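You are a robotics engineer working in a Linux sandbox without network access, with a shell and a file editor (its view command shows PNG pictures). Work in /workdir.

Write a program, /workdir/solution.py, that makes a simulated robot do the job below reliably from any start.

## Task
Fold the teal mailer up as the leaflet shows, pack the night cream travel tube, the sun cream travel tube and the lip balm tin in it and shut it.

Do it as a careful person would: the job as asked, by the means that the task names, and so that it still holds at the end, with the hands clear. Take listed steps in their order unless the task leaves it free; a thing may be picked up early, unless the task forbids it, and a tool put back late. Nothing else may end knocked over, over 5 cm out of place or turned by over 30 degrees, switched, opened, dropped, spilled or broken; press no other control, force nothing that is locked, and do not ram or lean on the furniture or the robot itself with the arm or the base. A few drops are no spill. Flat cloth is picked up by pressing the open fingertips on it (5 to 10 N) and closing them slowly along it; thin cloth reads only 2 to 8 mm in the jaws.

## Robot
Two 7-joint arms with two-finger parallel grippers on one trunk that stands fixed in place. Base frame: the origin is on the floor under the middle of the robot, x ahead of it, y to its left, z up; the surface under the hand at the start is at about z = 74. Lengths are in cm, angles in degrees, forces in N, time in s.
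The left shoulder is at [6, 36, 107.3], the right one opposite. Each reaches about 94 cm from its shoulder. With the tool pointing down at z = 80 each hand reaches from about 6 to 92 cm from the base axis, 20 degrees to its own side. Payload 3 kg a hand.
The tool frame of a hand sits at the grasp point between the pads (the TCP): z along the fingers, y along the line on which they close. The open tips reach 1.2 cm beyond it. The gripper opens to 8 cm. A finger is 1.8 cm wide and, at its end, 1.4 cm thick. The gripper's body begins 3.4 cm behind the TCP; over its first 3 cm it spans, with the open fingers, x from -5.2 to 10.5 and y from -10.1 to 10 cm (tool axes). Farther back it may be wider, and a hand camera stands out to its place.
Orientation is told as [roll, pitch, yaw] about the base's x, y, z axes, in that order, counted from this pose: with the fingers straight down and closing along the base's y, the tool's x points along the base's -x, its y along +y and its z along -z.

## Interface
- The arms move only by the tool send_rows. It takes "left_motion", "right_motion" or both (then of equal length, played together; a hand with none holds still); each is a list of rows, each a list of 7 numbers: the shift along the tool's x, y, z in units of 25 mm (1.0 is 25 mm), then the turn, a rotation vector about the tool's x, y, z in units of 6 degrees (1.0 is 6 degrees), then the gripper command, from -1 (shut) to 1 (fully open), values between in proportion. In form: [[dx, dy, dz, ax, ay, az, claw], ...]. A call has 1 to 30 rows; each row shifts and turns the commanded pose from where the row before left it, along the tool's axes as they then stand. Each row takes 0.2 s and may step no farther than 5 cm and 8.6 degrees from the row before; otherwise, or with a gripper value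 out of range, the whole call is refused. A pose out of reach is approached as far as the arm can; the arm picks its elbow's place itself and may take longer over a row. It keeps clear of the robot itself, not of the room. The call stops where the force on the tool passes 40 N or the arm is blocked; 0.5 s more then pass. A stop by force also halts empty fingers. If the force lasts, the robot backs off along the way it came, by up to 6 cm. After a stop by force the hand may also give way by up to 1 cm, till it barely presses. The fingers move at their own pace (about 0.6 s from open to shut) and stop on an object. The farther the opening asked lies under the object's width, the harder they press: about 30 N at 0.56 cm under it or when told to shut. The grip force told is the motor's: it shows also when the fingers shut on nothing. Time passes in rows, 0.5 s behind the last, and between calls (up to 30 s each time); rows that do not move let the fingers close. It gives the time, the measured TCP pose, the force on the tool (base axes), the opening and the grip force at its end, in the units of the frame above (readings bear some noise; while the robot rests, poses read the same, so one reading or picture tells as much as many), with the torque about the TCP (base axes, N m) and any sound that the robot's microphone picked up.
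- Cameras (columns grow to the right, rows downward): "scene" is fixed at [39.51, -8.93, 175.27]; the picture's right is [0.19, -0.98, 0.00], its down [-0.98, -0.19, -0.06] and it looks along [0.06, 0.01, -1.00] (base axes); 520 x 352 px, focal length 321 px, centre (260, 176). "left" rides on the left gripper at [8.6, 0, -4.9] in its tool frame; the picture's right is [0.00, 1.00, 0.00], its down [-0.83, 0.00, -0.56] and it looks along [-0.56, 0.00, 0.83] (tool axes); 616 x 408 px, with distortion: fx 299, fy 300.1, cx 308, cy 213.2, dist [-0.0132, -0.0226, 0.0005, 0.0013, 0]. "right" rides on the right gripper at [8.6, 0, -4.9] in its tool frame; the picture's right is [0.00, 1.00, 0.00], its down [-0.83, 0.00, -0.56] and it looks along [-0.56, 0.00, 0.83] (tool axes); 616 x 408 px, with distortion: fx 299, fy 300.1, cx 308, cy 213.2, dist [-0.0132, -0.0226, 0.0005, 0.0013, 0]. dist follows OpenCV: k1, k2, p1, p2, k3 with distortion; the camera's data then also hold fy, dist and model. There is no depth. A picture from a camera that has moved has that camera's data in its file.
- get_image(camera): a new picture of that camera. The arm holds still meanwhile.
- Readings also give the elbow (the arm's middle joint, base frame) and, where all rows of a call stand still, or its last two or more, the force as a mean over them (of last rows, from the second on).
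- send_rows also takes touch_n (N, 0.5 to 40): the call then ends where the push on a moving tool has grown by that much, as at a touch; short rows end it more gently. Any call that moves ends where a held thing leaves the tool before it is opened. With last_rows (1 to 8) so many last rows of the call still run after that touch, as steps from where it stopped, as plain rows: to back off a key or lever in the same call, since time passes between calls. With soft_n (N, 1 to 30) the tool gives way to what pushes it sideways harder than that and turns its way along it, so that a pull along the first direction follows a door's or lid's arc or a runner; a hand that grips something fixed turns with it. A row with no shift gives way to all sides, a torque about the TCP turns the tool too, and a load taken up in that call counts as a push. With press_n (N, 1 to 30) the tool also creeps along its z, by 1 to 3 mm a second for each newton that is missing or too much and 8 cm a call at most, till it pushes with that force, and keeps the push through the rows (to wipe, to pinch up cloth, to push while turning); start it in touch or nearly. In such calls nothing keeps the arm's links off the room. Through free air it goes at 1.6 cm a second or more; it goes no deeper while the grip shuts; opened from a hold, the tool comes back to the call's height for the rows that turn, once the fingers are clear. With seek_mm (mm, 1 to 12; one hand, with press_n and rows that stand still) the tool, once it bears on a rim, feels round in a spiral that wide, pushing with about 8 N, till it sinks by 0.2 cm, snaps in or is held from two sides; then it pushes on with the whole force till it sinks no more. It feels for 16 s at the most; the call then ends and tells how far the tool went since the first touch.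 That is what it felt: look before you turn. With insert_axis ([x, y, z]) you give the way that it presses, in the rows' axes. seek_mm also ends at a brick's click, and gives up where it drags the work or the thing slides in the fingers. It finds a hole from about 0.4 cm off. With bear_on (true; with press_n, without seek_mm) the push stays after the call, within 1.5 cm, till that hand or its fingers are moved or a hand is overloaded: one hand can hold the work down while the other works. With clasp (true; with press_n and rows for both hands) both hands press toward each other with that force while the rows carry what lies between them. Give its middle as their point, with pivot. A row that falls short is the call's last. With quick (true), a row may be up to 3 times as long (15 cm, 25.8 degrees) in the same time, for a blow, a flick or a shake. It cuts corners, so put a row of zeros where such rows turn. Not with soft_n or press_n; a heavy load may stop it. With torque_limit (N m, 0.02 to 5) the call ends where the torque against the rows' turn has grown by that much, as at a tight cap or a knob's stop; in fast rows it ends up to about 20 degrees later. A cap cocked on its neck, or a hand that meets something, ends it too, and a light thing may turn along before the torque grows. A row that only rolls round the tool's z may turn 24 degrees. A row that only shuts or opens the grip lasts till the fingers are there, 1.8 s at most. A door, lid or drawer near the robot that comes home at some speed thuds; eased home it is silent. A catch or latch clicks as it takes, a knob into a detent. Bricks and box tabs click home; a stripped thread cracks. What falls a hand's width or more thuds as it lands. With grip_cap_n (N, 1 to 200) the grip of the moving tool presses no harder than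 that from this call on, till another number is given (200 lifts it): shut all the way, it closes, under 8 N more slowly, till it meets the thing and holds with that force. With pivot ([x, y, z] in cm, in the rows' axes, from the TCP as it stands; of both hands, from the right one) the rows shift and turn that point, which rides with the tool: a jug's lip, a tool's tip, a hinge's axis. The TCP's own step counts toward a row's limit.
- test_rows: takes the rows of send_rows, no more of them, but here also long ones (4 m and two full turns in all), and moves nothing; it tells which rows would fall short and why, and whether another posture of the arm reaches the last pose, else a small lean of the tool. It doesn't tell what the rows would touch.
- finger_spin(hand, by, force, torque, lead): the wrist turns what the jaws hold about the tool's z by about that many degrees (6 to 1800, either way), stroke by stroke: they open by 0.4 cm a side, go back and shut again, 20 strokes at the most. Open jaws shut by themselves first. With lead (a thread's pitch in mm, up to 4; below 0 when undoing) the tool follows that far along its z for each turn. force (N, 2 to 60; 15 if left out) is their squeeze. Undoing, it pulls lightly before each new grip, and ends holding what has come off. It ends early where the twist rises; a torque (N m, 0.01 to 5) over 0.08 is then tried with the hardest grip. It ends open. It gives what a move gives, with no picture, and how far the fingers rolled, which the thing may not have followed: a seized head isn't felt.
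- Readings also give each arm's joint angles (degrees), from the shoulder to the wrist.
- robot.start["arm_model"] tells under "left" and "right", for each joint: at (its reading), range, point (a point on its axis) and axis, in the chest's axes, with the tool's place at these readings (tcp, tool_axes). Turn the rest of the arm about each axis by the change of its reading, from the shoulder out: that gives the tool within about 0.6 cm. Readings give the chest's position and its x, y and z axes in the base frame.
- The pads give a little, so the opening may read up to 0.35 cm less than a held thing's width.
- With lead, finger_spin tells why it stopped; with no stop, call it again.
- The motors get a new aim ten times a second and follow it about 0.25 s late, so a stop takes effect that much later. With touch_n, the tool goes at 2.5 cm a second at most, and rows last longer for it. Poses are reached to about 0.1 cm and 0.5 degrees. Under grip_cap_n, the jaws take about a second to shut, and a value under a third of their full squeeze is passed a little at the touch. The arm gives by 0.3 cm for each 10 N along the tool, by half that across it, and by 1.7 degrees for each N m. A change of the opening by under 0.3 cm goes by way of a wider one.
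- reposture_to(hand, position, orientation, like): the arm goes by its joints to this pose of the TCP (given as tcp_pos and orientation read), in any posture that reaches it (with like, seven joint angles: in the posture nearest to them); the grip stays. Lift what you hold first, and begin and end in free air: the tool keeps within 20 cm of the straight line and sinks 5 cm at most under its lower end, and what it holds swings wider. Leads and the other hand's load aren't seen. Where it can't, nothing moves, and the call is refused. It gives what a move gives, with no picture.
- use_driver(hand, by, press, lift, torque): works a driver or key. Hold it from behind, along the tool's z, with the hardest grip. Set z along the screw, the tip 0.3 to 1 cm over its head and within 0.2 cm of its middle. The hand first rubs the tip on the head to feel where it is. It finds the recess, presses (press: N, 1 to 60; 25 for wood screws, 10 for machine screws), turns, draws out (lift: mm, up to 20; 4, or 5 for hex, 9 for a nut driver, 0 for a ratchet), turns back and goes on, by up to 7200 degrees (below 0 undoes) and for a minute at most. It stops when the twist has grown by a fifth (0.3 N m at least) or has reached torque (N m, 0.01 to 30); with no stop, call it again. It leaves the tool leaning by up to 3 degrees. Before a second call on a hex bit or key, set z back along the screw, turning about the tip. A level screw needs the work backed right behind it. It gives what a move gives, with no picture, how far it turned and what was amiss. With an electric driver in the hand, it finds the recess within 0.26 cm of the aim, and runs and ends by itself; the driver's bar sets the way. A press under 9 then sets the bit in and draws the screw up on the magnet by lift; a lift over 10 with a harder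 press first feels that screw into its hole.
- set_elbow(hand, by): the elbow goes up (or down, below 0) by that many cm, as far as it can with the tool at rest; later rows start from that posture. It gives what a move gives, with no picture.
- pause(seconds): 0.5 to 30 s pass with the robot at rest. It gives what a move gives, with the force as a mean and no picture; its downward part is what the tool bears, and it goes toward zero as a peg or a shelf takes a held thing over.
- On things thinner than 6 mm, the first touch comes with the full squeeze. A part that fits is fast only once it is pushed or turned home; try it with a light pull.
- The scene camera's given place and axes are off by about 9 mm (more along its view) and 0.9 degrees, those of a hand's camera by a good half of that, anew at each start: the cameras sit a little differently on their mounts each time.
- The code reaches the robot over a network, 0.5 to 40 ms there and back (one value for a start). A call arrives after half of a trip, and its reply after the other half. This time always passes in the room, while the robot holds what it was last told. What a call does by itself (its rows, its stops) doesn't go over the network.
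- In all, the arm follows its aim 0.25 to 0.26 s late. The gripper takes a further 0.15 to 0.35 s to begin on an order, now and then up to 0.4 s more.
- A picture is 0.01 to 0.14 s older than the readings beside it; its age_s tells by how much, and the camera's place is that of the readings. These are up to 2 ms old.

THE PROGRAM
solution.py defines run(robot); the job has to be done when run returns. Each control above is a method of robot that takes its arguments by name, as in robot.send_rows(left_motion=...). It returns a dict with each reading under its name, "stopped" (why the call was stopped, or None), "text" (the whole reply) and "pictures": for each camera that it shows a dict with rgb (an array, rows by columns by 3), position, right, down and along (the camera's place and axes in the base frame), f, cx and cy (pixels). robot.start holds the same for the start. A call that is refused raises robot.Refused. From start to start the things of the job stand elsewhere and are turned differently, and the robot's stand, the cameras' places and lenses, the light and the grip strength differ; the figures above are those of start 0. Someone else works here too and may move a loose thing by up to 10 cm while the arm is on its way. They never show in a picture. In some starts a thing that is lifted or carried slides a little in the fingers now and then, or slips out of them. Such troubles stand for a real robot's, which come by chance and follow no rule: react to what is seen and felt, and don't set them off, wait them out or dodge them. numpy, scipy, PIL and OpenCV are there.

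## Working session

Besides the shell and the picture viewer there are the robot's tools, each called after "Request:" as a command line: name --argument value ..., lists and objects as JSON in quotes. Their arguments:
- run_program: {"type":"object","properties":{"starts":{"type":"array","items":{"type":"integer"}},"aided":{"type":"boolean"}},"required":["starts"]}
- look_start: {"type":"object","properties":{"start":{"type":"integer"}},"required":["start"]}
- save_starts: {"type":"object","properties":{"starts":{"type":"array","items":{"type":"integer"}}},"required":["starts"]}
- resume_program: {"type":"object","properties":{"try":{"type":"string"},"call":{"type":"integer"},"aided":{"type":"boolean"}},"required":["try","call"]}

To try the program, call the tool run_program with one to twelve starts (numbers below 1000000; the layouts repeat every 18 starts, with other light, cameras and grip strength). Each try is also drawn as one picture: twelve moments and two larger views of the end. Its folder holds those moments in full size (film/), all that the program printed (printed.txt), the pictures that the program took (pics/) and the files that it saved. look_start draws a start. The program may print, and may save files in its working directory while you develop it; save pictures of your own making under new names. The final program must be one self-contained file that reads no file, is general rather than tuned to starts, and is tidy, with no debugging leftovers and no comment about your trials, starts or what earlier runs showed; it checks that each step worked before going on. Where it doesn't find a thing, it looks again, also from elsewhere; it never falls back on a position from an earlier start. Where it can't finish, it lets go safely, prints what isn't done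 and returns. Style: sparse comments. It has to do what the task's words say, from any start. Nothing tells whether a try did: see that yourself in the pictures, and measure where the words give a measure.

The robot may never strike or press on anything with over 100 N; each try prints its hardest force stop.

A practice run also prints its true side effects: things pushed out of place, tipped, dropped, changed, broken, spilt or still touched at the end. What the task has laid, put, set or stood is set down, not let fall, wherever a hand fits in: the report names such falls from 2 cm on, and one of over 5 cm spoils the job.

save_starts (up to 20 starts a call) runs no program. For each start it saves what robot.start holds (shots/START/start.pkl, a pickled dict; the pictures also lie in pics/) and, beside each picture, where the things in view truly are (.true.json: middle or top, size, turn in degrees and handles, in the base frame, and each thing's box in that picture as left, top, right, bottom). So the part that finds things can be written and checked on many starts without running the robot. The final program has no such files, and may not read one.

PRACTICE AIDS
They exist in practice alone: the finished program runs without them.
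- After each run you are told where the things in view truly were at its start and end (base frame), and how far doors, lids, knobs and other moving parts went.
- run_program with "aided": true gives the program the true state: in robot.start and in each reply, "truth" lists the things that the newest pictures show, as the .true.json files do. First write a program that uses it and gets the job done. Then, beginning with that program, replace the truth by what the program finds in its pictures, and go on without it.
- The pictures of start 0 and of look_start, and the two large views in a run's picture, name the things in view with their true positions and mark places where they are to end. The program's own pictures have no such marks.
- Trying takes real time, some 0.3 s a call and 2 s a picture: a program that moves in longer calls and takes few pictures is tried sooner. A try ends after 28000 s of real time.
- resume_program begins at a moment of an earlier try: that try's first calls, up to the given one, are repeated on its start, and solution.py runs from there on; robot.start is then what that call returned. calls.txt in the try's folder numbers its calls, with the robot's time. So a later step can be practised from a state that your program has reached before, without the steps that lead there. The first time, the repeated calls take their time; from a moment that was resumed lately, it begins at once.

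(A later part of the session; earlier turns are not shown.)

```bash
cd /workdir && wc -l src/*.py dev/*.py && cat src/10_core.py src/20_model.py
```

```text
   216 src/10_core.py
    39 src/20_model.py
   189 src/30_vision.py
    98 src/35_things.py
    92 src/40_slide.py
    87 src/50_walls.py
    22 src/60_ears.py
    66 src/70_sides.py
    34 src/75_pack.py
    68 src/80_lid.py
   355 src/90_job.py
    43 dev/aid.py
   103 dev/base.py
    18 dev/cal1.py
     6 dev/carry.py
    25 dev/clear.py
    22 dev/common.py
    21 dev/lib.py
    25 dev/off.py
    14 dev/plan.py
   580 dev/sol_lid.py
     1 dev/t.py
    15 dev/t1.py
    11 dev/t_lid_end.py
  2150 total
"""Folds the mailer, packs the three items into it and shuts it. Lengths in cm, angles in degrees."""
from itertools import product

import cv2
import numpy as np
from scipy.ndimage import map_coordinates
from scipy.optimize import nnls
from scipy.spatial.transform import Rotation
from scipy.stats import siegelslopes

X, Y, Z = np.eye(3)
DOWN = np.diag([-1.0, 1.0, -1.0])
SIDE = {'left': 1, 'right': -1}
OTHER = {'left': 'right', 'right': 'left'}

# Points of the finger ends in the tool frame; the camera is on the side of TRAIL.
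TIP = np.array([0, 0, 1.23])
LEAD = np.array([-0.88, 0, 1.23])
TRAIL = np.array([0.88, 0, 1.23])
CAMERA_AT = np.array([8.6, 0, -4.9])
CAMERA_AXES = np.array([[0, -.827, -.562], [1, 0, 0], [0, -.562, .827]])


class Trouble(Exception):
    """A step went wrong; it may be tried again."""


class GiveUp(Exception):
    """The job cannot be finished."""


def vec(*a):
    return np.array(a, float)


def norm(a):
    return float(np.linalg.norm(a))


def unit(a):
    return np.asarray(a, float) / norm(a)


def cos(a):
    return np.cos(np.radians(a))


def sin(a):
    return np.sin(np.radians(a))


def wrap(a):
    return (a + 180) % 360 - 180


def heading(d):
    return float(np.degrees(np.arctan2(d[1], d[0])))


def level(a):
    return vec(cos(a), sin(a), 0)


def from_rotvec(v):
    return cv2.Rodrigues(np.radians(np.asarray(v, float)))[0]


def rot(axis, deg):
    return from_rotvec(unit(axis) * deg)


def rotvec(R):
    return np.degrees(Rotation.from_matrix(R).as_rotvec())


def lean(out, deg=0, roll=0):
    """Tool axes: camera towards out, wrist leaning that way by deg and sideways by roll."""
    out = unit(out)
    return rot(np.cross(Z, out), deg) @ np.column_stack([out, np.cross(out, Z), -Z]) @ rot(X, roll)


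def split(R, hand):
    """A tool orientation as its yaw, within the range of that wrist, and its tilt."""
    axis = np.cross(Z, -R[:, 2])
    tilt = np.zeros(3) if norm(axis) < 1e-9 else unit(axis) * np.degrees(np.arctan2(norm(axis), -R[2, 2]))
    middle = -76 * SIDE[hand]
    return np.r_[middle + wrap(heading(-from_rotvec(-tilt) @ R[:, 0]) - middle), tilt]


def join(q):
    return from_rotvec(q[1:]) @ rot(Z, q[0]) @ DOWN


class Frame:
    """A level frame; that of the mailer also holds the angles of its creases."""

    def __init__(self, origin, yaw, angles=None):
        self.origin, self.yaw, self.R = np.array(origin, float), float(wrap(yaw)), rot(Z, yaw)
        self.angles = angles or {}

    def world(self, p):
        return self.origin + np.asarray(p, float) @ self.R.T

    def local(self, p):
        return (np.asarray(p, float) - self.origin) @ self.R

    def put(self, p, R, width=None, point=TIP):
        """The tool pose that brings a point of the tool to p."""
        R = self.R @ R
        return self.world(p) - R @ point, R, width

    def turned(self, about, deg):
        return Frame(about + rot(Z, deg) @ (self.origin - about), self.yaw + deg, self.angles)

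    def angle(self, name):
        return self.angles.get(name, 0)

    def moved(self, shift):
        return Frame(self.origin + shift, self.yaw, self.angles)

    def bent(self, angles):
        return Frame(self.origin, self.yaw, {**self.angles, **angles})


class Hands:
    def __init__(self, robot):
        self.robot, self.read = robot, dict(robot.start)
        self.aim = {h: self.pose(h) for h in SIDE}
        self.grip = {h: self.width(h) for h in SIDE}

    def pose(self, h):
        R = Rotation.from_euler('xyz', self.read[h + '_orientation'], degrees=True).as_matrix()
        return vec(*self.read[h + '_tcp_pos']), R @ DOWN

    def point(self, h, point=TIP):
        p, R = self.pose(h)
        return p + R @ point

    def force(self, h):
        return vec(*self.read[h + '_ft_force'])

    def width(self, h):
        return self.read[h + '_gripper_width']

    def call(self, name, **args):
        try:
            reply = getattr(self.robot, name)(**args)
        except self.robot.Refused as refusal:
            raise Trouble(str(refusal))
        self.read.update(reply)
        return reply

    def plan(self, ways, step, turn):
        """Cuts the ways between poses into steps of one row each."""
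        now = {h: (self.aim[h][0], split(self.aim[h][1], h), self.grip[h]) for h in ways}
        steps = {h: [] for h in ways}
        for goals in zip(*ways.values()):
            new = {h: (np.array(p, float), split(R, h), now[h][2] if w is None else w) for h, (p, R, w) in zip(ways, goals)}
            n = max(max(norm(new[h][0] - now[h][0]) / step, norm(new[h][1] - now[h][1]) / turn) for h in ways)
            n = max(1, int(np.ceil(n - 1e-6)))
            for h in ways:
                (p0, q0, _), (p1, q1, w) = now[h], new[h]
                steps[h] += [(p0 + (p1 - p0) * t, join(q0 + (q1 - q0) * t), w) for t in np.arange(1, n + 1) / n]
            now = new
        return steps

    def rows(self, h, steps):
        rows, (p0, R0) = [], self.aim[h]
        for p, R, w in steps:
            rows.append([*map(float, R0.T @ (p - p0) / 2.5), *map(float, rotvec(R0.T @ R) / 6), float(np.clip(w / 4 - 1, -1, 1))])
            p0, R0 = p, R
        return rows

    def move(self, ways, step=3.0, turn=7.0, miss=3.0, **options):
        """Plays poses (position, axes, opening) with one hand or both; False if a wanted touch ended them."""
        steps = self.plan(ways, step, turn)
        for i in range(0, len(next(iter(steps.values()))), 30):
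            part = {h: steps[h][i:i + 30] for h in ways}
            reply = self.call('send_rows', **{h + '_motion': self.rows(h, part[h]) for h in ways}, **options)
            short = {h: norm(self.pose(h)[0] - part[h][-1][0]) for h in ways}
            for h in ways:
                self.aim[h], self.grip[h] = part[h][-1][:2], part[h][-1][2]
                if reply['stopped'] or 'press_n' in options or short[h] > 1.5:
                    self.aim[h] = self.pose(h)
            if reply['stopped'] and 'touch_n' in options:
                return False
            if reply['stopped']:
                raise Trouble(reply['stopped'])
        if max(short.values()) > miss and 'press_n' not in options:
            raise Trouble('a pose was out of reach')
        return True

    def go(self, h, *poses, **options):
        return self.move({h: poses}, **options)

    def stay(self, hands, rows, width=None, **options):
        hands = [hands] if isinstance(hands, str) else hands
        return self.move({h: [(*self.aim[h], width)] * rows for h in hands}, **options)

    def press(self, h, force, rows=7):
        """Presses straight down; the push stays until the hand is moved."""
        return self.stay(h, rows, press_n=force, insert_axis=[*map(float, -self.aim[h][1][2])])

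    def away(self, shifts, **options):
        """Moves hands off what they touch."""
        self.move({h: [(self.aim[h][0] + d, self.aim[h][1], None)] for h, d in shifts.items()}, miss=np.inf, **options)
        for h in shifts:
            self.aim[h] = self.pose(h)

    def straighten(self, h, p, R):
        """Brings an arm that has wound itself up, or is stuck short of this pose, back to its plain posture."""
        plain = vec(20, -5, -7, 129, 0, 56, -76)
        if norm(self.pose(h)[0] - p) > 3 or max(abs(self.read[h + '_joint angles'] - plain)[[0, 2, 4]]) > 40:
            orientation = Rotation.from_matrix(R @ DOWN).as_euler('xyz', degrees=True)
            self.call('reposture_to', hand=h, position=p.tolist(), orientation=orientation.tolist(), like=plain.tolist())
            self.aim[h] = self.pose(h)


def mirrored(half):
    return half + [(-x, y) for x, y in half[::-1]]


def side_panels(s):
    def part(parent, hinge, outline):
        return parent, (s * hinge, 0), s * X, [(s * x, y) for x, y in outline]

    ear = [(9, 5.9), (14.2, 5.9), (14.2, 9.2), (11.9, 10.8), (9, 10.9)]
    return {('front ear', s): part('front', 9, [(x, -y) for x, y in ear]),
            ('back ear', s): part('back', 9, ear),
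            ('outer', s): part('base', 9.33, [(9.33, -5.8), (14.82, -5.8), (14.82, 5.8), (9.33, 5.8)]),
            ('top', s): part(('outer', s), 14.82, [(14.82, -5.4), (15.5, -5.4), (15.5, 5.4), (14.82, 5.4)]),
            ('inner', s): part(('top', s), 15.5, [(15.5, -5.3), (20.8, -5.05), (20.8, 5.05), (15.5, 5.3)]),
            ('wing', s): part('lid', 8.2, [(8.2, 11.2), (10.3, 12.3), (11.65, 13.9), (12.75, 15.9), (12.75, 19.8), (8.2, 21.5)])}


# The flat blank: x to the right, y towards the lid. Each panel: parent, point on its crease, way out from it, outline.
PANELS = {
    'base': (None, None, None, mirrored([(9.33, -5.65), (9.33, 5.65)])),
    'front': ('base', (0, -5.65), -Y, mirrored([(.01, -10), (.8, -10.35), (1.1, -11.1), (9, -11.1), (9, -5.65)])),
    'back': ('base', (0, 5.65), Y, mirrored([(9, 5.65), (9, 11.15)])),
    'lid': ('back', (0, 11.15), Y, mirrored([(8.2, 11.15), (8.2, 22.1)])),
    'tuck': ('lid', (0, 22.1), Y, mirrored([(7.7, 22.1), (7.7, 25.4), (7.05, 26.35), (6.1, 27)])),
    **side_panels(1), **side_panels(-1)}


def folded(angles):
    """For each panel, the turn and shift that take it from the flat blank to its folded place."""
    places = {}
    for name, (parent, crease, out, _) in PANELS.items():
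        R, t = places.get(parent, (np.eye(3), np.zeros(3)))
        if angles.get(name):
            c, turn = vec(*crease, .15), from_rotvec((out[1] * angles[name], -out[0] * angles[name], 0))
            R, t = R @ turn, t + R @ (c - turn @ c)
        places[name] = R, t
    return places
```

```bash
cd /workdir && cat src/30_vision.py src/35_things.py
```

```text
class View:
    """A hand camera's picture; fix is the error of that camera's mount (turn, shift, focal scale)."""

    def __init__(self, hand, picture, width, fix):
        self.hand, self.fix, self.data = hand, fix, picture
        self.rgb = cv2.GaussianBlur(np.asarray(picture['rgb'], np.float32), (0, 0), .7)
        self.size = self.rgb.shape[1::-1]
        self.axes = np.column_stack([picture[k] for k in ('right', 'down', 'along')])
        self.free = np.zeros(self.rgb.shape[:2], np.uint8)
        self.free[4:-4, 4:-4] = 1
        for s in (1, -1):
            finger = [(x, s * (width / 2 + y), z) for x in (-1.5, 1.5) for y, z in ((-.5, 1.7), (2, 1.7), (3.4, -1.5), (3.4, -3), (-.5, -3))]
            self.paint(self.free, cv2.convexHull(np.float32(self.lens((np.array(finger) - CAMERA_AT) @ CAMERA_AXES))), 0)
        r, g, b = self.rgb.transpose(2, 0, 1)
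        self.teal = ((g - r > .1 * (g + r) + 2) & (b - r > .04 * (b + r))).astype(np.uint8)
        self.solid = filled(self.teal)
        self.gap = distance(1 - self.solid) - distance(self.solid) + self.solid - .5

    @staticmethod
    def paint(image, outline, value):
        cv2.fillPoly(image, [np.int32(np.clip(outline, -2000, 2000).reshape(-1, 2) * 16)], value, shift=4)

    def pose(self):
        return self.data['position'] + self.axes @ self.fix[3:6], self.axes @ from_rotvec(self.fix[:3])

    def lens(self, q):
        d = self.data
        x, y = (np.clip(q[..., i] / np.maximum(q[..., 2], 1e-3), -1.4, 1.4) for i in (0, 1))
        k1, k2, p1, p2, k3 = d.get('dist', np.zeros(5))
        rr = np.minimum(x * x + y * y, 2)
        k = (1 + rr * (k1 + rr * (k2 + rr * k3))) * (1 + self.fix[6] / 100)
        return np.stack([d['cx'] + d['f'] * (x * k + 2 * p1 * x * y + p2 * (rr + 2 * x * x)),
                         d['cy'] + d.get('fy', d['f']) * (y * k + 2 * p2 * x * y + p1 * (rr + 2 * y * y))], -1) - .5

    def project(self, points):
        at, axes = self.pose()
        return self.lens((points - at) @ axes)

    @staticmethod
    def sample(image, pixels):
        return map_coordinates(image, [pixels[..., 1], pixels[..., 0]], np.float32, order=1)

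    def cast(self, pixels, z):
        """Where the rays through these pixels meet the height z."""
        d, (at, axes), k = self.data, self.pose(), 1 + self.fix[6] / 100
        K = np.array([[d['f'] * k, 0, d['cx']], [0, d.get('fy', d['f']) * k, d['cy']], [0, 0, 1]])
        flat = cv2.undistortPoints(np.float64(pixels).reshape(-1, 1, 2) + .5, K, np.float64(d.get('dist', np.zeros(5))))[:, 0]
        rays = np.column_stack([flat, np.ones(len(flat))]) @ axes.T
        return at + rays * ((z - at[2]) / np.minimum(rays[:, 2], -.05))[:, None]


def distance(mask):
    return cv2.distanceTransform(np.uint8(mask), cv2.DIST_L2, cv2.DIST_MASK_PRECISE)


def disc(size):
    return cv2.getStructuringElement(cv2.MORPH_ELLIPSE, (size, size))


def filled(mask):
    mask = cv2.morphologyEx(mask, cv2.MORPH_CLOSE, disc(5))
    return cv2.drawContours(mask, cv2.findContours(mask, cv2.RETR_EXTERNAL, cv2.CHAIN_APPROX_SIMPLE)[0], -1, 1, -1)


def along_outline(outline, step=.6):
    corners = np.array(outline + outline[:1], float)
    return np.vstack([a + (b - a) * (np.arange(n)[:, None] + .5) / n
                      for a, b in zip(corners, corners[1:]) for n in [int(norm(b - a) / step) + 1]])


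def inside_outline(outline, step=2.2):
    corners = np.float32(outline)
    spans = [np.arange(a + ((b - a) % step) / 2, b, step) for a, b in zip(corners.min(0), corners.max(0))]
    return np.array([(x, y) for x in spans[0] for y in spans[1] if cv2.pointPolygonTest(corners, (float(x), float(y)), False) >= 0]).reshape(-1, 2)


CORNERS = {name: np.array(panel[3], float) for name, panel in PANELS.items()}
BORDERS = {name: along_outline(panel[3]) for name, panel in PANELS.items()}
FACES = {name: inside_outline(panel[3]) for name, panel in PANELS.items()}


def spots(box, which, eye=None):
    """Points of the panels in the base frame; with eye, on the faces that are turned to it."""
    out = []
    for name, (R, t) in folded(box.angles).items():
        R, t = box.R @ R, box.world(t)
        z = .15 if eye is None else .3 * (R[:, 2] @ (eye - t) > 0)
        out.append(which[name] @ R[:, :2].T + z * R[:, 2] + t)
    return out


def drawn(view, box):
    panels = spots(box, CORNERS, view.pose()[0])
    pixels, image = view.project(np.vstack(panels)), np.zeros_like(view.free)
    for outline in np.split(pixels, np.cumsum([len(p) for p in panels])[:-1]):
        view.paint(image, outline, 1)
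    return filled(image)


def mismatch(views, box, scale=None):
    """The share of the mailer's outline area on which pictures and model disagree."""
    wrong = area = 0
    for view in views:
        model = drawn(view, box)
        near = cv2.dilate(model, np.ones((61, 61))) if scale is None else 1
        wrong += np.minimum(abs(view.gap[((model ^ view.solid) & view.free & near) > 0]) / 3, 1).sum()
        area += (model & view.free).sum()
    return wrong / (scale or max(area, 1))


def search(views, box, reach, turns, step):
    """The place within reach where most of the model falls on teal."""
    grid = np.arange(-reach, reach + .01, step)
    shifts = np.array([(x, y, 0) for x in grid for y in grid])
    best = (-np.inf, box)
    for turn in turns:
        turned = box.turned(box.origin, turn)
        points, score = np.vstack(spots(turned, FACES))[None] + shifts[:, None], 0
        for view in views:
            pixels = np.clip(view.project(points), 0, np.subtract(view.size, 1)).astype(int)
            score = score + np.where(view.free, view.solid, .6)[pixels[..., 1], pixels[..., 0]].mean(1)
        score = score - 2e-4 * np.linalg.norm(shifts, axis=1) - 2e-5 * abs(turn)
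        best = max(best, (score.max(), turned.moved(shifts[score.argmax()])), key=lambda b: b[0])
    return best[1]


def scan(views, box, names):
    """Tries each crease through its whole range."""
    for name in names:
        now = box.angles.get(name, 0)
        tries = [box.bent({name: a}) for a in [now, *range(-15, 125, 15)]]
        box = min(tries, key=lambda b: mismatch(views, b, 1) + .6 * abs(b.angles[name] - now))
    return box


def refine(views, box, names=(), fixes=(), widths=(8, 5, 3, 2, 1.2, .8, .8, .8), height=0):
    """Lays the model's outline on the pictures'; fixes are camera errors to be found along with it."""
    start = np.r_[box.origin, box.yaw, [box.angles.get(n, 0) for n in names], np.ravel(fixes)]
    prior = np.r_[start[:4 + len(names)], np.zeros(7 * len(fixes))]
    spread = np.r_[20, 20, max(height, 1e-3), 30, [8] * len(names), [.6, .6, .6, .6, .6, .6, .3] * len(fixes)]

    def made(p):
        for fix, new in zip(fixes, p[4 + len(names):].reshape(-1, 7)):
            fix[:] = new
        return Frame(p[:3], p[3], {**box.angles, **dict(zip(names, p[4:]))})

    def pixels(b):
        return [v.project(np.vstack(spots(b, BORDERS, v.pose()[0]))) for v in views]

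    p = start
    for width in widths:
        b = made(p)
        used = [(v.sample(distance(drawn(v, b)), uv) < 1.7) & (v.sample(v.free, uv) > .99) for v, uv in zip(views, pixels(b))]

        def misses(q):
            return np.concatenate([v.sample(v.gap, uv[u]) for v, uv, u in zip(views, pixels(made(q)), used)])

        r = misses(p)
        steps = np.minimum(spread / 8, np.r_[.1, .1, .1, .3, np.ones(len(p) - 4)])
        J = np.column_stack([(misses(p + d) - r) / d.sum() for d in np.diag(steps)])
        w = .3 / (1 + (r / width) ** 2) ** 2
        p = p - np.linalg.solve(J.T @ (w[:, None] * J) + np.diag(spread ** -2.), J.T @ (w * r) + (p - prior) / spread ** 2)
    box = made(p)
    box.fit = float(np.mean(abs(r) < 1.5)) if len(r) > 40 else 0
    return box


def locate(views, box, names=()):
    """The mailer's place and the angles of the named creases, starting from where it is thought to be."""
    found = refine(views, box, names)
    if found.fit < .85 or mismatch(views, found) > .01:
        coarse = search(views, search(views, box, 13.5, range(-48, 49, 8), 1.5), 1.5, range(-6, 7, 3), .5)
        for start in (found, refine(views, coarse, widths=(5, 3, 2, 1.2))):
            other = refine(views, scan(views, start, names), names)
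            found = min(found, other, key=lambda b: mismatch(views, b, 1))
    found.misfit = mismatch(views, found)
    return found


def best_fit(views, guesses, names):
    """The first guess that fits well once refined, else the best of a wider search."""
    for guess in guesses:
        found = refine(views, guess, names)
        found.misfit = mismatch(views, found)
        if found.fit > .8 and found.misfit < .012:
            return found
    return min((locate(views, guess, names) for guess in guesses), key=lambda box: mismatch(views, box, 1))


class Table:
    """The near edge of the table top and the room on it, told by the colour around the blank."""
    STEP, CORNER = .25, vec(15, -80)

    def __init__(self, views, box, items):
        self.z = box.origin[2]
        cells = np.stack(np.meshgrid(np.arange(380), np.arange(640), indexing='ij'), -1) * self.STEP + self.CORNER
        points, bare, seen = np.dstack([cells, np.full(cells.shape[:2], self.z)]), 0, 0
        for view in views:
            off = distance(1 - drawn(view, box))
            ring = (off > 8) & (off < 45) & (view.free > 0)
            if ring.sum() > 2000:
                tint = np.log(cv2.GaussianBlur(view.rgb, (0, 0), 1) + 8)
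                tint -= np.median(tint[ring], 0)
                alike = np.linalg.norm(tint - tint.mean(2, keepdims=True), axis=2) < .05
                pixels = view.project(points)
                shown = view.sample(view.free, pixels) > .5
                bare, seen = bare + shown * view.sample(np.uint8(alike), pixels), seen + shown
        parts = cv2.connectedComponentsWithStats(cv2.morphologyEx(np.uint8(bare > .45 * seen), cv2.MORPH_OPEN, disc(7)))
        top = np.isin(parts[1], 1 + np.flatnonzero(parts[2][1:, cv2.CC_STAT_AREA] * self.STEP ** 2 > 150))
        loose = np.zeros(top.shape, np.uint8)
        for outline in spots(box, CORNERS):
            View.paint(loose, self.cell(outline)[:, ::-1], 1)
        loose = cv2.dilate(loose, disc(7))
        for item in items:
            cv2.circle(loose, np.int32(self.cell(item.origin)[::-1]), int(8 / self.STEP), 1, -1)
        first = top.argmax(0)
        use = np.flatnonzero((first > 3) & (abs(cells[0, :, 1]) < 45))
        use = use[(loose[first[use] - 3, use] == 0) & (seen[first[use] - 3, use] > 0)]
        if len(use) < 60:
            raise Trouble('the table edge was not found')
        slope, x = siegelslopes(cells[first[use], use, 0] - self.STEP / 2, cells[0, use, 1])
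        self.edge = Frame((x, 0, self.z), -np.degrees(np.arctan(slope)))
        before = self.edge.local(points)[..., 0] < 1
        clear = cv2.morphologyEx(top | loose | before, cv2.MORPH_CLOSE, disc(15))
        self.clear, self.support = distance(clear) * self.STEP, distance(clear & ~before) * self.STEP

    def cell(self, p):
        return (np.asarray(p)[..., :2] - self.CORNER) / self.STEP

    def room(self, points, standing=False):
        """The distance to the nearest fixed thing or table end; with standing, also to the near edge."""
        cells = self.cell(points).reshape(-1, 2)
        return map_coordinates(self.support if standing else self.clear, cells.T, order=1)


def ring(radius, centre, u, v):
    return [centre + radius * (u * cos(a) + v * sin(a)) for a in range(0, 360, 20)]


# The coloured part of each item, lying with its cap towards x; the colour test; the width in the jaws.
TUBE = np.array(ring(1.25, vec(3.3, 0, 1.27), Y, Z) + [(-5, -1.9, .1), (-5, 1.9, .1)])
TIN = np.array(ring(2.2, .1 * Z, X, Y) + ring(2.2, 1.75 * Z, X, Y))
ITEMS = {'lip balm tin': (TIN, lambda r, g, b: r - b > .27 * (r + b) + 3, 4.3),
         'sun cream tube': (TUBE, lambda r, g, b: r - b > .27 * (r + b) + 3, 2.9),
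         'night cream tube': (TUBE, lambda r, g, b: b - g > .1 * (b + g) + 3, 2.9)}


def coloured(view, name):
    r, g, b = view.rgb.transpose(2, 0, 1)
    return filled(cv2.morphologyEx(np.uint8(ITEMS[name][1](r, g, b) & (r > g) & (view.free > 0)), cv2.MORPH_OPEN, disc(3)))


def shape(points):
    """The convex outline of points seen from above, its middle and the heading of its long axis."""
    outline = cv2.convexHull(np.float32(points[:, :2]))
    m = cv2.moments(outline)
    return outline, vec(m['m10'], m['m01'], 0) / max(m['m00'], 1e-6), heading((m['mu20'] - m['mu02'], 2 * m['mu11'])) / 2


def sightings(view, name, floor):
    """The places at which coloured patches could be this item, with their likeness."""
    model, eye, z = ITEMS[name][0], view.pose()[0], floor + 1
    inside = cv2.erode(view.free, disc(5))
    for contour in cv2.findContours(coloured(view, name), cv2.RETR_EXTERNAL, cv2.CHAIN_APPROX_NONE)[0]:
        pixels = contour[:, 0]
        if cv2.contourArea(contour) < 120 or not inside[pixels[:, 1], pixels[:, 0]].all():
            continue
        seen, middle, axis = shape(view.cast(pixels, z))
        options = []
        for yaw in (axis, axis + 180) if model is TUBE else (0,):
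            item = Frame(middle + floor * Z, yaw)
            for _ in range(4):
                rays = item.world(model) - eye
                outline, centre, long = shape(eye + rays * ((z - eye[2]) / rays[:, 2])[:, None])
                item = item.moved(middle - centre).turned(middle, wrap(2 * (axis - long)) / 2 if model is TUBE else 0)
            both = cv2.intersectConvexConvex(seen, outline)[0]
            item.likeness = both / (cv2.contourArea(seen) + cv2.contourArea(outline) - both)
            item.range = norm(item.origin - eye) ** 2 / (eye[2] - floor)
            options.append((view.sample(view.rgb[..., 2], view.project(item.world([(4.2, 0, 1.6), (4.6, 0, 1.6)]))).mean(), item))
        yield max(options, key=lambda option: option[0])[1]


def find_item(views, name, floor):
    found = [item for view in views for item in sightings(view, name, floor) if item.likeness > .7]
    return max(found, key=lambda item: item.likeness - item.range / 300, default=None)
```

```bash
cd /workdir && cat src/40_slide.py src/50_walls.py src/60_ears.py src/70_sides.py
```

```text
# Places on the right half of the flat blank where a finger can push: x, y, outward heading.
RIM = [(7, -11.1, -90), (14.2, -8.4, 0), (18.3, -5.17, -87), (20.8, 0, 0), (18.3, 5.17, 87), (14.2, 8.4, 0),
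       (12.75, 17.8, 0), (10.9, 20.5, 69), (7.7, 24.4, 0), (4.5, 27, 90)]
RIM += [(-x, y, 180 - a) for x, y, a in RIM]
MIDDLE = vec(0, 5.5, 0)


def centred(middle, yaw):
    return Frame(middle - rot(Z, yaw) @ MIDDLE, yaw)


def between(a, b, t):
    return centred((1 - t) * a.world(MIDDLE) + t * b.world(MIDDLE), a.yaw + t * wrap(b.yaw - a.yaw))


def pusher(h, frames, place, table):
    """The heading of the camera for this hand at a rim place; None where it has no room or reach."""
    x, y, a = place
    tips = np.array([f.world(vec(x, y, 0) + 1.4 * level(a)) for f in frames])
    reach = np.linalg.norm(tips[:, :2] - (6, 36 * SIDE[h]), axis=1)
    if table.room(tips).min() < 1.8 or reach.min() < 28 or reach.max() > 78:
        return None
    camera = a if abs(wrap(frames[1].yaw + a - 90 * SIDE[h])) < 100 else a + 180
    corners = vec(x, y, 0) + 1.4 * level(a) + np.array([(10, 0, 0), (3, 10, 0), (3, -10, 0), (-3, 10, 0), (-3, -10, 0)]) @ rot(Z, camera).T
    return camera if min(table.room(f.world(corners)).min() for f in frames) > .3 else None


def push_places(box, goal, table):
    """The two rim places from which the blank is best pushed to goal, with their cost."""
    frames = [between(box, goal, t) for t in (0, .5, 1)]
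    rooms = [table.room(np.vstack(spots(between(box, goal, t), CORNERS))).min() for t in np.linspace(0, 1, 7)]
    best = (np.inf, None)
    if min(rooms) < min(rooms[0] - .1, 2):
        return best
    shift, spin, radius = goal.world(MIDDLE) - box.world(MIDDLE), np.radians(wrap(goal.yaw - box.yaw)), 13.5
    loads = [unit(np.r_[(shift @ f.R)[:2], radius * spin]) for f in frames]
    usable = [[(*place, camera) for place in RIM if (camera := pusher(h, frames, place, table)) is not None] for h in SIDE]
    for left, right in product(*usable):
        ends = np.array([f.world([[*left[:2], 0], [*right[:2], 0]]) for f in frames])
        span = norm(ends[0, 0] - ends[0, 1])
        slant = max(abs(wrap(heading(a - b) - 90)) for a, b in ends)
        if span < 22 or slant > 75:
            continue
        for cone in (3, 10, 17, 24, 31):
            pushes = [(vec(x, y, 0) - MIDDLE, -level(a + c)) for x, y, a, _ in (left, right) for c in (-cone, cone)]
            A = np.array([[f[0], f[1], np.cross(p, f)[2] / radius] for p, f in pushes]).T
            fits = [nnls(A, w) for w in loads]
            if max(r for _, r in fits) < .02:
                cost = cone + max(slant - 50, 0) + 8 * max(x.sum() for x, _ in fits) + 30 * (span < 26)
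                best = min(best, (cost, {'left': left, 'right': right}), key=lambda b: b[0])
                break
    return best


def plan_push(box, goal, table):
    """The next stroke: the blank is turned where there is most room, then brought to goal."""
    turn, now, end = wrap(goal.yaw - box.yaw), box.world(MIDDLE), goal.world(MIDDLE)
    aside = end + max(49 - end[0], 0) * X
    plans = []
    for most in (60, 45, 30, 15, 0):
        part = np.clip(turn, -most, most)
        for to in (end if abs(turn - part) < 4 else aside, vec(aside[0], *now[1:]), now):
            if abs(part) > 3 or norm(to - now) > (3 if to is not end else .2):
                cost, places = push_places(box, centred(to, box.yaw + part), table)
                plans.append((cost + .6 * abs(turn - part) + 15 * (to is not end) + norm(to - end), centred(to, box.yaw + part), places))
    cost, to, places = min(plans, key=lambda plan: plan[0], default=(0, None, None))
    if places is None:
        raise Trouble('there is no room to push the blank')
    return to, places


def push_blank(H, box, goal, places):
    """Two fingertips, just clear of the table, push the flat blank by its rim."""
    def poses(t, off, z):
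        f = between(box, goal, t)
        return {h: f.put(vec(x, y, z[h]) + (off + .88) * level(a), lean(level(camera)), 0) for h, (x, y, a, camera) in places.items()}

    hover = {h: .4 for h in SIDE}
    high, low = poses(0, 1, {h: 9 for h in SIDE}), poses(0, 1, hover)
    H.move({h: [high[h], low[h]] for h in SIDE})
    n = int(np.ceil(max(norm(poses(1, 0, hover)[h][0] - poses(0, 0, hover)[h][0]) for h in SIDE) / 3))
    for i, (t, off) in enumerate([(0, 1), (0, 1), (0, 0)] + [(i / n, 0) for i in range(1, n + 1)]):
        heights = {h: box.local(H.point(h))[2] for h in SIDE}
        if any(heights[h] > .22 and H.force(h)[2] > 2.5 for h in SIDE):
            log('   riding at', t, heights)  #DBG
            break
        for h in SIDE:
            hover[h] -= (.9 if i == 0 else .4) * (heights[h] - .08 - .02 * max(H.force(h)[2] - 1, 0))
        H.move({h: [p] for h, p in poses(t, off, hover).items()}, step=.6 if off == 0 else .08)
    H.away({h: 9 * Z for h in SIDE})


def hold(H, h, box, p, R, width, force, up=10):
    """Presses the card to the table."""
    p = vec(*p)
    H.go(h, box.put(p + up * Z, R, width, TRAIL), box.put(p + .35 * Z, R, width, TRAIL))
    H.press(h, force)


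def arc(box, out, angles, radii, leans, along=0, width=0):
    """Poses of a finger that pushes the front or back wall up from outside."""
    return [box.put(out * (5.65 + r * cos(a) + .15 * sin(a)) + np.cross(Z, out) * along + Z * (.15 + r * sin(a) - .15 * cos(a)),
                    lean(out, tilt), width, LEAD) for a, r, tilt in zip(angles, radii, leans)]


def fold_front(H, box):
    """The wall juts out over the table edge; a finger gets under it and folds it well past upright."""
    hold(H, 'left', box, (0, 1.3, .3), lean(Y, 33), 8, 16)
    near = np.interp(box.origin[0], [39.3, 43.7], [1, 0])
    tilt, radius, depth = 33 - 18 * near, 4.6 + .25 * near, 1.9 + 1.3 * near
    H.go('right', *[box.put((0, -5.65 - r, z), lean(-Y, t), 4, LEAD)
                    for r, z, t in ((7.3, 8, .7 * tilt), (7.3, -depth, .75 * tilt), (radius, -depth, tilt))])
    st(H, 'under', box)  #DBG
    angles = np.arange(0, 144, 6.)
    way = arc(box, -Y, angles, np.interp(angles, [0, 40, 140], [radius, 4.55, 4.4]),
              np.interp(angles, [0, 30, 70, 140], [tilt + 2, 42 - 22 * near, 43, 42]), width=4)
    H.go('right', box.put((0, -5.65 - radius, -1), lean(-Y, tilt), 4, LEAD), *way, step=1)
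    st(H, 'front over', box)  #DBG
    H.go('right', *way[:11:-2], box.put((0, -10, 9), lean(-Y, 25), 4, LEAD))
    H.away({'left': 12 * Z})


def fold_back(H, box):
    """The tuck juts out over the table edge; lifting it folds the back wall, where the leverage is greatest."""
    hold(H, 'left', box, (14.8, -1.5, .3), lean(X, 33), 3.5, 14, up=14)
    near = np.interp(box.origin[0], [48, 53], [1, 0])
    tilt, depth = 33 - 11 * near, 2.3 + .8 * near
    H.go('right', *[box.put((4.5, y, z), lean(Y, t), 0, LEAD)
                    for y, z, t in ((28.3, 7, 10), (28.3, -depth, .6 * tilt), (25.9 + .2 * near, -depth, tilt))])
    st(H, 'under', box)  #DBG
    angles = np.arange(-4, 145, 4.)
    way = arc(box, Y, angles, np.interp(angles, [0, 25, 85, 125], [20.2 + .2 * near, 20, 19.5, 12]),
              np.interp(angles, [0, 40, 85, 105, 140], [tilt, 33, 55, 50, 30]), along=-4.5)
    H.go('right', *way)
    st(H, 'back over', box)  #DBG
    H.go('right', *way[:15:-2], box.put((4.5, 20, 17), lean(Y, 30), 0, LEAD))
    H.away({'left': box.R @ vec(4, 0, 12)})


def pinch_front(H, h, box, x, tilt=0, depth=2.6):
    R, y = lean(-SIDE[h] * X, tilt), -5.65 - max(1.05, 3 * cos(box.angle('front')))
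    H.go(h, box.put((x, y, 10), R, 5), box.put((x, y, 5.6 - depth), R, 5))
    H.go(h, box.put((x, -5.65, 5.6 - depth), R, 3), step=.5)
    H.stay(h, 4, 0)
    if H.width(h) > .9:
        raise Trouble('the front wall is not alone between the fingers')


def hold_front(H, h, box, x, tilt=25, depth=2.6):
    pinch_front(H, h, box, x, tilt, depth)
    H.press(h, 10, 6)
    st(H, 'hold', box, [h])  #DBG


def swung(box, pose, crease, deg):
    """A pose turned about the front or back crease."""
    c, R = box.world((0, crease, .15)), rot(box.R @ X, deg)
    return c + R @ (pose[0] - c), R @ pose[1], None


def release_front(H, h, box, loose, lift=.35):
    """A loose wall is led back before the fingers open, so that it does not shove the blank."""
    back = 16 * loose
    H.go(h, swung(box, (H.aim[h][0] + lift * Z, H.aim[h][1]), -5.65, back), turn=4)
    H.stay(h, 3, 4)
    H.away({h: rot(box.R @ X, back) @ Z * 10})


def drag(H, box, goal, loose):
    """Slides the mailer to goal by its front wall."""
    pinch_front(H, 'right', box, 0, depth=3 if loose else 2.5)
    grip = box.local(H.aim['right'][0]), box.R.T @ H.aim['right'][1]
    turn, n = wrap(goal.yaw - box.yaw), 2 + int(abs(wrap(goal.yaw - box.yaw)) / 4.5 + norm(goal.origin - box.origin) / 4)
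    frames = [Frame(box.origin + (goal.origin - box.origin) * t, box.yaw + turn * t) for t in np.linspace(0, 1, n)]
    H.go('right', *[f.put(grip[0] + .25 * Z, grip[1], 0, 0 * Z) for f in frames], goal.put(*grip, 0, 0 * Z))
    st(H, 'dragged', goal, ['right'])  #DBG
    release_front(H, 'right', goal, loose, 0)


def back_ear_way(box, s):
    """The outer finger of the open hand sweeps the ear round while the hand swings clear of the lid."""
    way = []
    #            x     y    z  swing lean roll
    for x, y, z, swing, tilt, roll in ((14.0, 9.6, 9, 0, 30, 10), (13.1, 9.3, 2.3, 0, 30, 10), (13.1, 5.6, 2.3, 5, 28, 10),
                                       (12.6, 4.1, 2.4, 25, 24, 10), (11.5, 3.1, 2.5, 50, 14, 10), (9.9, 2.8, 2.6, 75, 6, 8),
                                       (8.2, 3.0, 2.7, 90, 4, 5), (6.1, 3.8, 2.7, 90, 4, 0),
                                       (9.5, 3, 3, 90, 4, 0), (10, 2.5, 9, 90, 4, 0)):
        R = lean(vec(s * cos(swing), -sin(swing), 0), tilt, -s * roll)
        way.append(box.put((s * x, y, z), R, 4, vec(0, -2 * s, 1.23)))
    return way


def front_ear_way(box, s):
    R, way = lean(s * X), []
    for e in range(0, 151, 15):
        push = vec(-s * sin(e), cos(e), 0)
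        way.append(vec(9 * s, -5.65, 2.9) + 3.4 * vec(s * cos(e), sin(e), 0) - push * (.15 + .9 * abs(sin(e)) + 1.5 * abs(cos(e))))
    start, end = way[0] - 1.8 * Y, vec(11.8 * s, -2.4, 2.9)
    return [box.put(p, R, 0) for p in [start + 7 * Z, start, *way, way[7], end, end + 7 * Z]]


def across(box, s, x, y, z, tilt, width, edge):
    """Fingers closing across a side wall; the point is edge inwards of the middle between their tips."""
    return box.put((s * x, y, z), lean(-Y, 0, -s * tilt), width, vec(0, s * edge, 1.23))


def raise_way(box, s, angles):
    return [across(box, s, 9.33 + 10.8 * cos(a) + .15 * sin(a), np.interp(a, [20, 70], [-3.1, -1.5]),
                   .15 + 10.8 * sin(a) - .15 * cos(a), np.interp(a, [8, 30], [25, 35]), 0, 1.4) for a in angles]


def lift_side(H, h, box):
    """The holder tips the box back so that a finger gets under the flat side, which is then raised."""
    s, holder = -SIDE[h], OTHER[h]
    H.away({holder: .35 * Z})
    flat = H.aim[holder]
    H.go(holder, *[swung(box, flat, 5.65, -a) for a in (7, 14, 21)])
    H.go(h, *[across(box, s, x, -3.1, z, tilt, 0, 1.4) for x, z, tilt in ((23, 9, 25), (23, 1.6, 25), (20.6, 1.6, 25), (20.2, 2, 28))])
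    H.go(holder, *[swung(box, flat, 5.65, -a) for a in (14, 7, 0)])
    H.press(holder, 10, 5)
    H.go(h, *raise_way(box, s, (16, 24, 32, 45, 60, 75, 90)), step=1.5)
    st(H, 'lifted', box)  #DBG


def raise_side(H, h, box):
    """Raises a side that already stands ajar."""
    s = -SIDE[h]
    H.go(h, across(box, s, 22, -2.5, 15, 20, 0, 1.4), across(box, s, 22, -2.5, 5, 30, 0, 1.4), *raise_way(box, s, (26,)))
    H.go(h, *raise_way(box, s, (35, 45, 60, 75, 90)), step=1.5)
    st(H, 'raised', box)  #DBG


def roll_side(H, h, box):
    """Rolls the inner wall over the ears, pinches the double wall and presses it home with the palm."""
    s = -SIDE[h]
    over = [across(box, s, 9.2 + r * cos(a) + .2 * sin(a), -1.5, 5.95 + r * sin(a) - .2 * cos(a), tilt, w, w / 2 + 1.4)
            for a, r, tilt, w in ((105, 4.7, 35, 0), (120, 4.6, 32, 2), (135, 4.6, 28, 4), (150, 4.6, 22, 4))]
    down = [across(box, s, x, -1.5, z, tilt, 4, -2) for x, z, tilt in ((10.0, 5.6, 17), (9.7, 4.6, 12), (9.6, 3.6, 6), (9.8, 1.8, 0))]
    H.go(h, *over, *down, step=1)
    st(H, 'rolled', box)  #DBG
    H.go(h, across(box, s, 9, -1.5, 1.7, 0, 0, 0), step=.5)
    H.stay(h, 4, 0)
    st(H, 'pinched', box)  #DBG
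    H.stay(h, 3, 2)
    H.press(h, 12)
    st(H, 'seated', box)  #DBG
    H.stay(h, 2, 4)
    H.away({h: 9 * Z})


def brace(H, box):
    """The level left hand draws the left back ear forward, which sets the back wall upright, and bears on both left ears."""
    corner = vec(-.9, -3.4, 1.23)

    def pose(x, y, z, roll):
        return box.put((-x, y, z), lean(X, -82) @ rot(Z, -roll), 6.8, corner)

    H.go('left', box.put((-30, -6, 23), lean(-Y), 6.8), pose(17, 6.6, 12, 4), pose(14, 6.6, 6.4, 4), pose(8.6, 6.6, 6.4, 4))
    H.press('left', 6, 8)
    st(H, 'touch', box, ['left'])  #DBG
    for y, roll in ((5.8, 4), (5, 4), (4.2, 2), (3.4, 0)):
        z = box.local(H.point('left', corner))[2]
        H.go('left', pose(8.6, y, z, roll), step=.15, press_n=6, insert_axis=(-H.aim['left'][1][2]).tolist())
    H.press('left', 16, 8)
    st(H, 'braced', box)  #DBG
```

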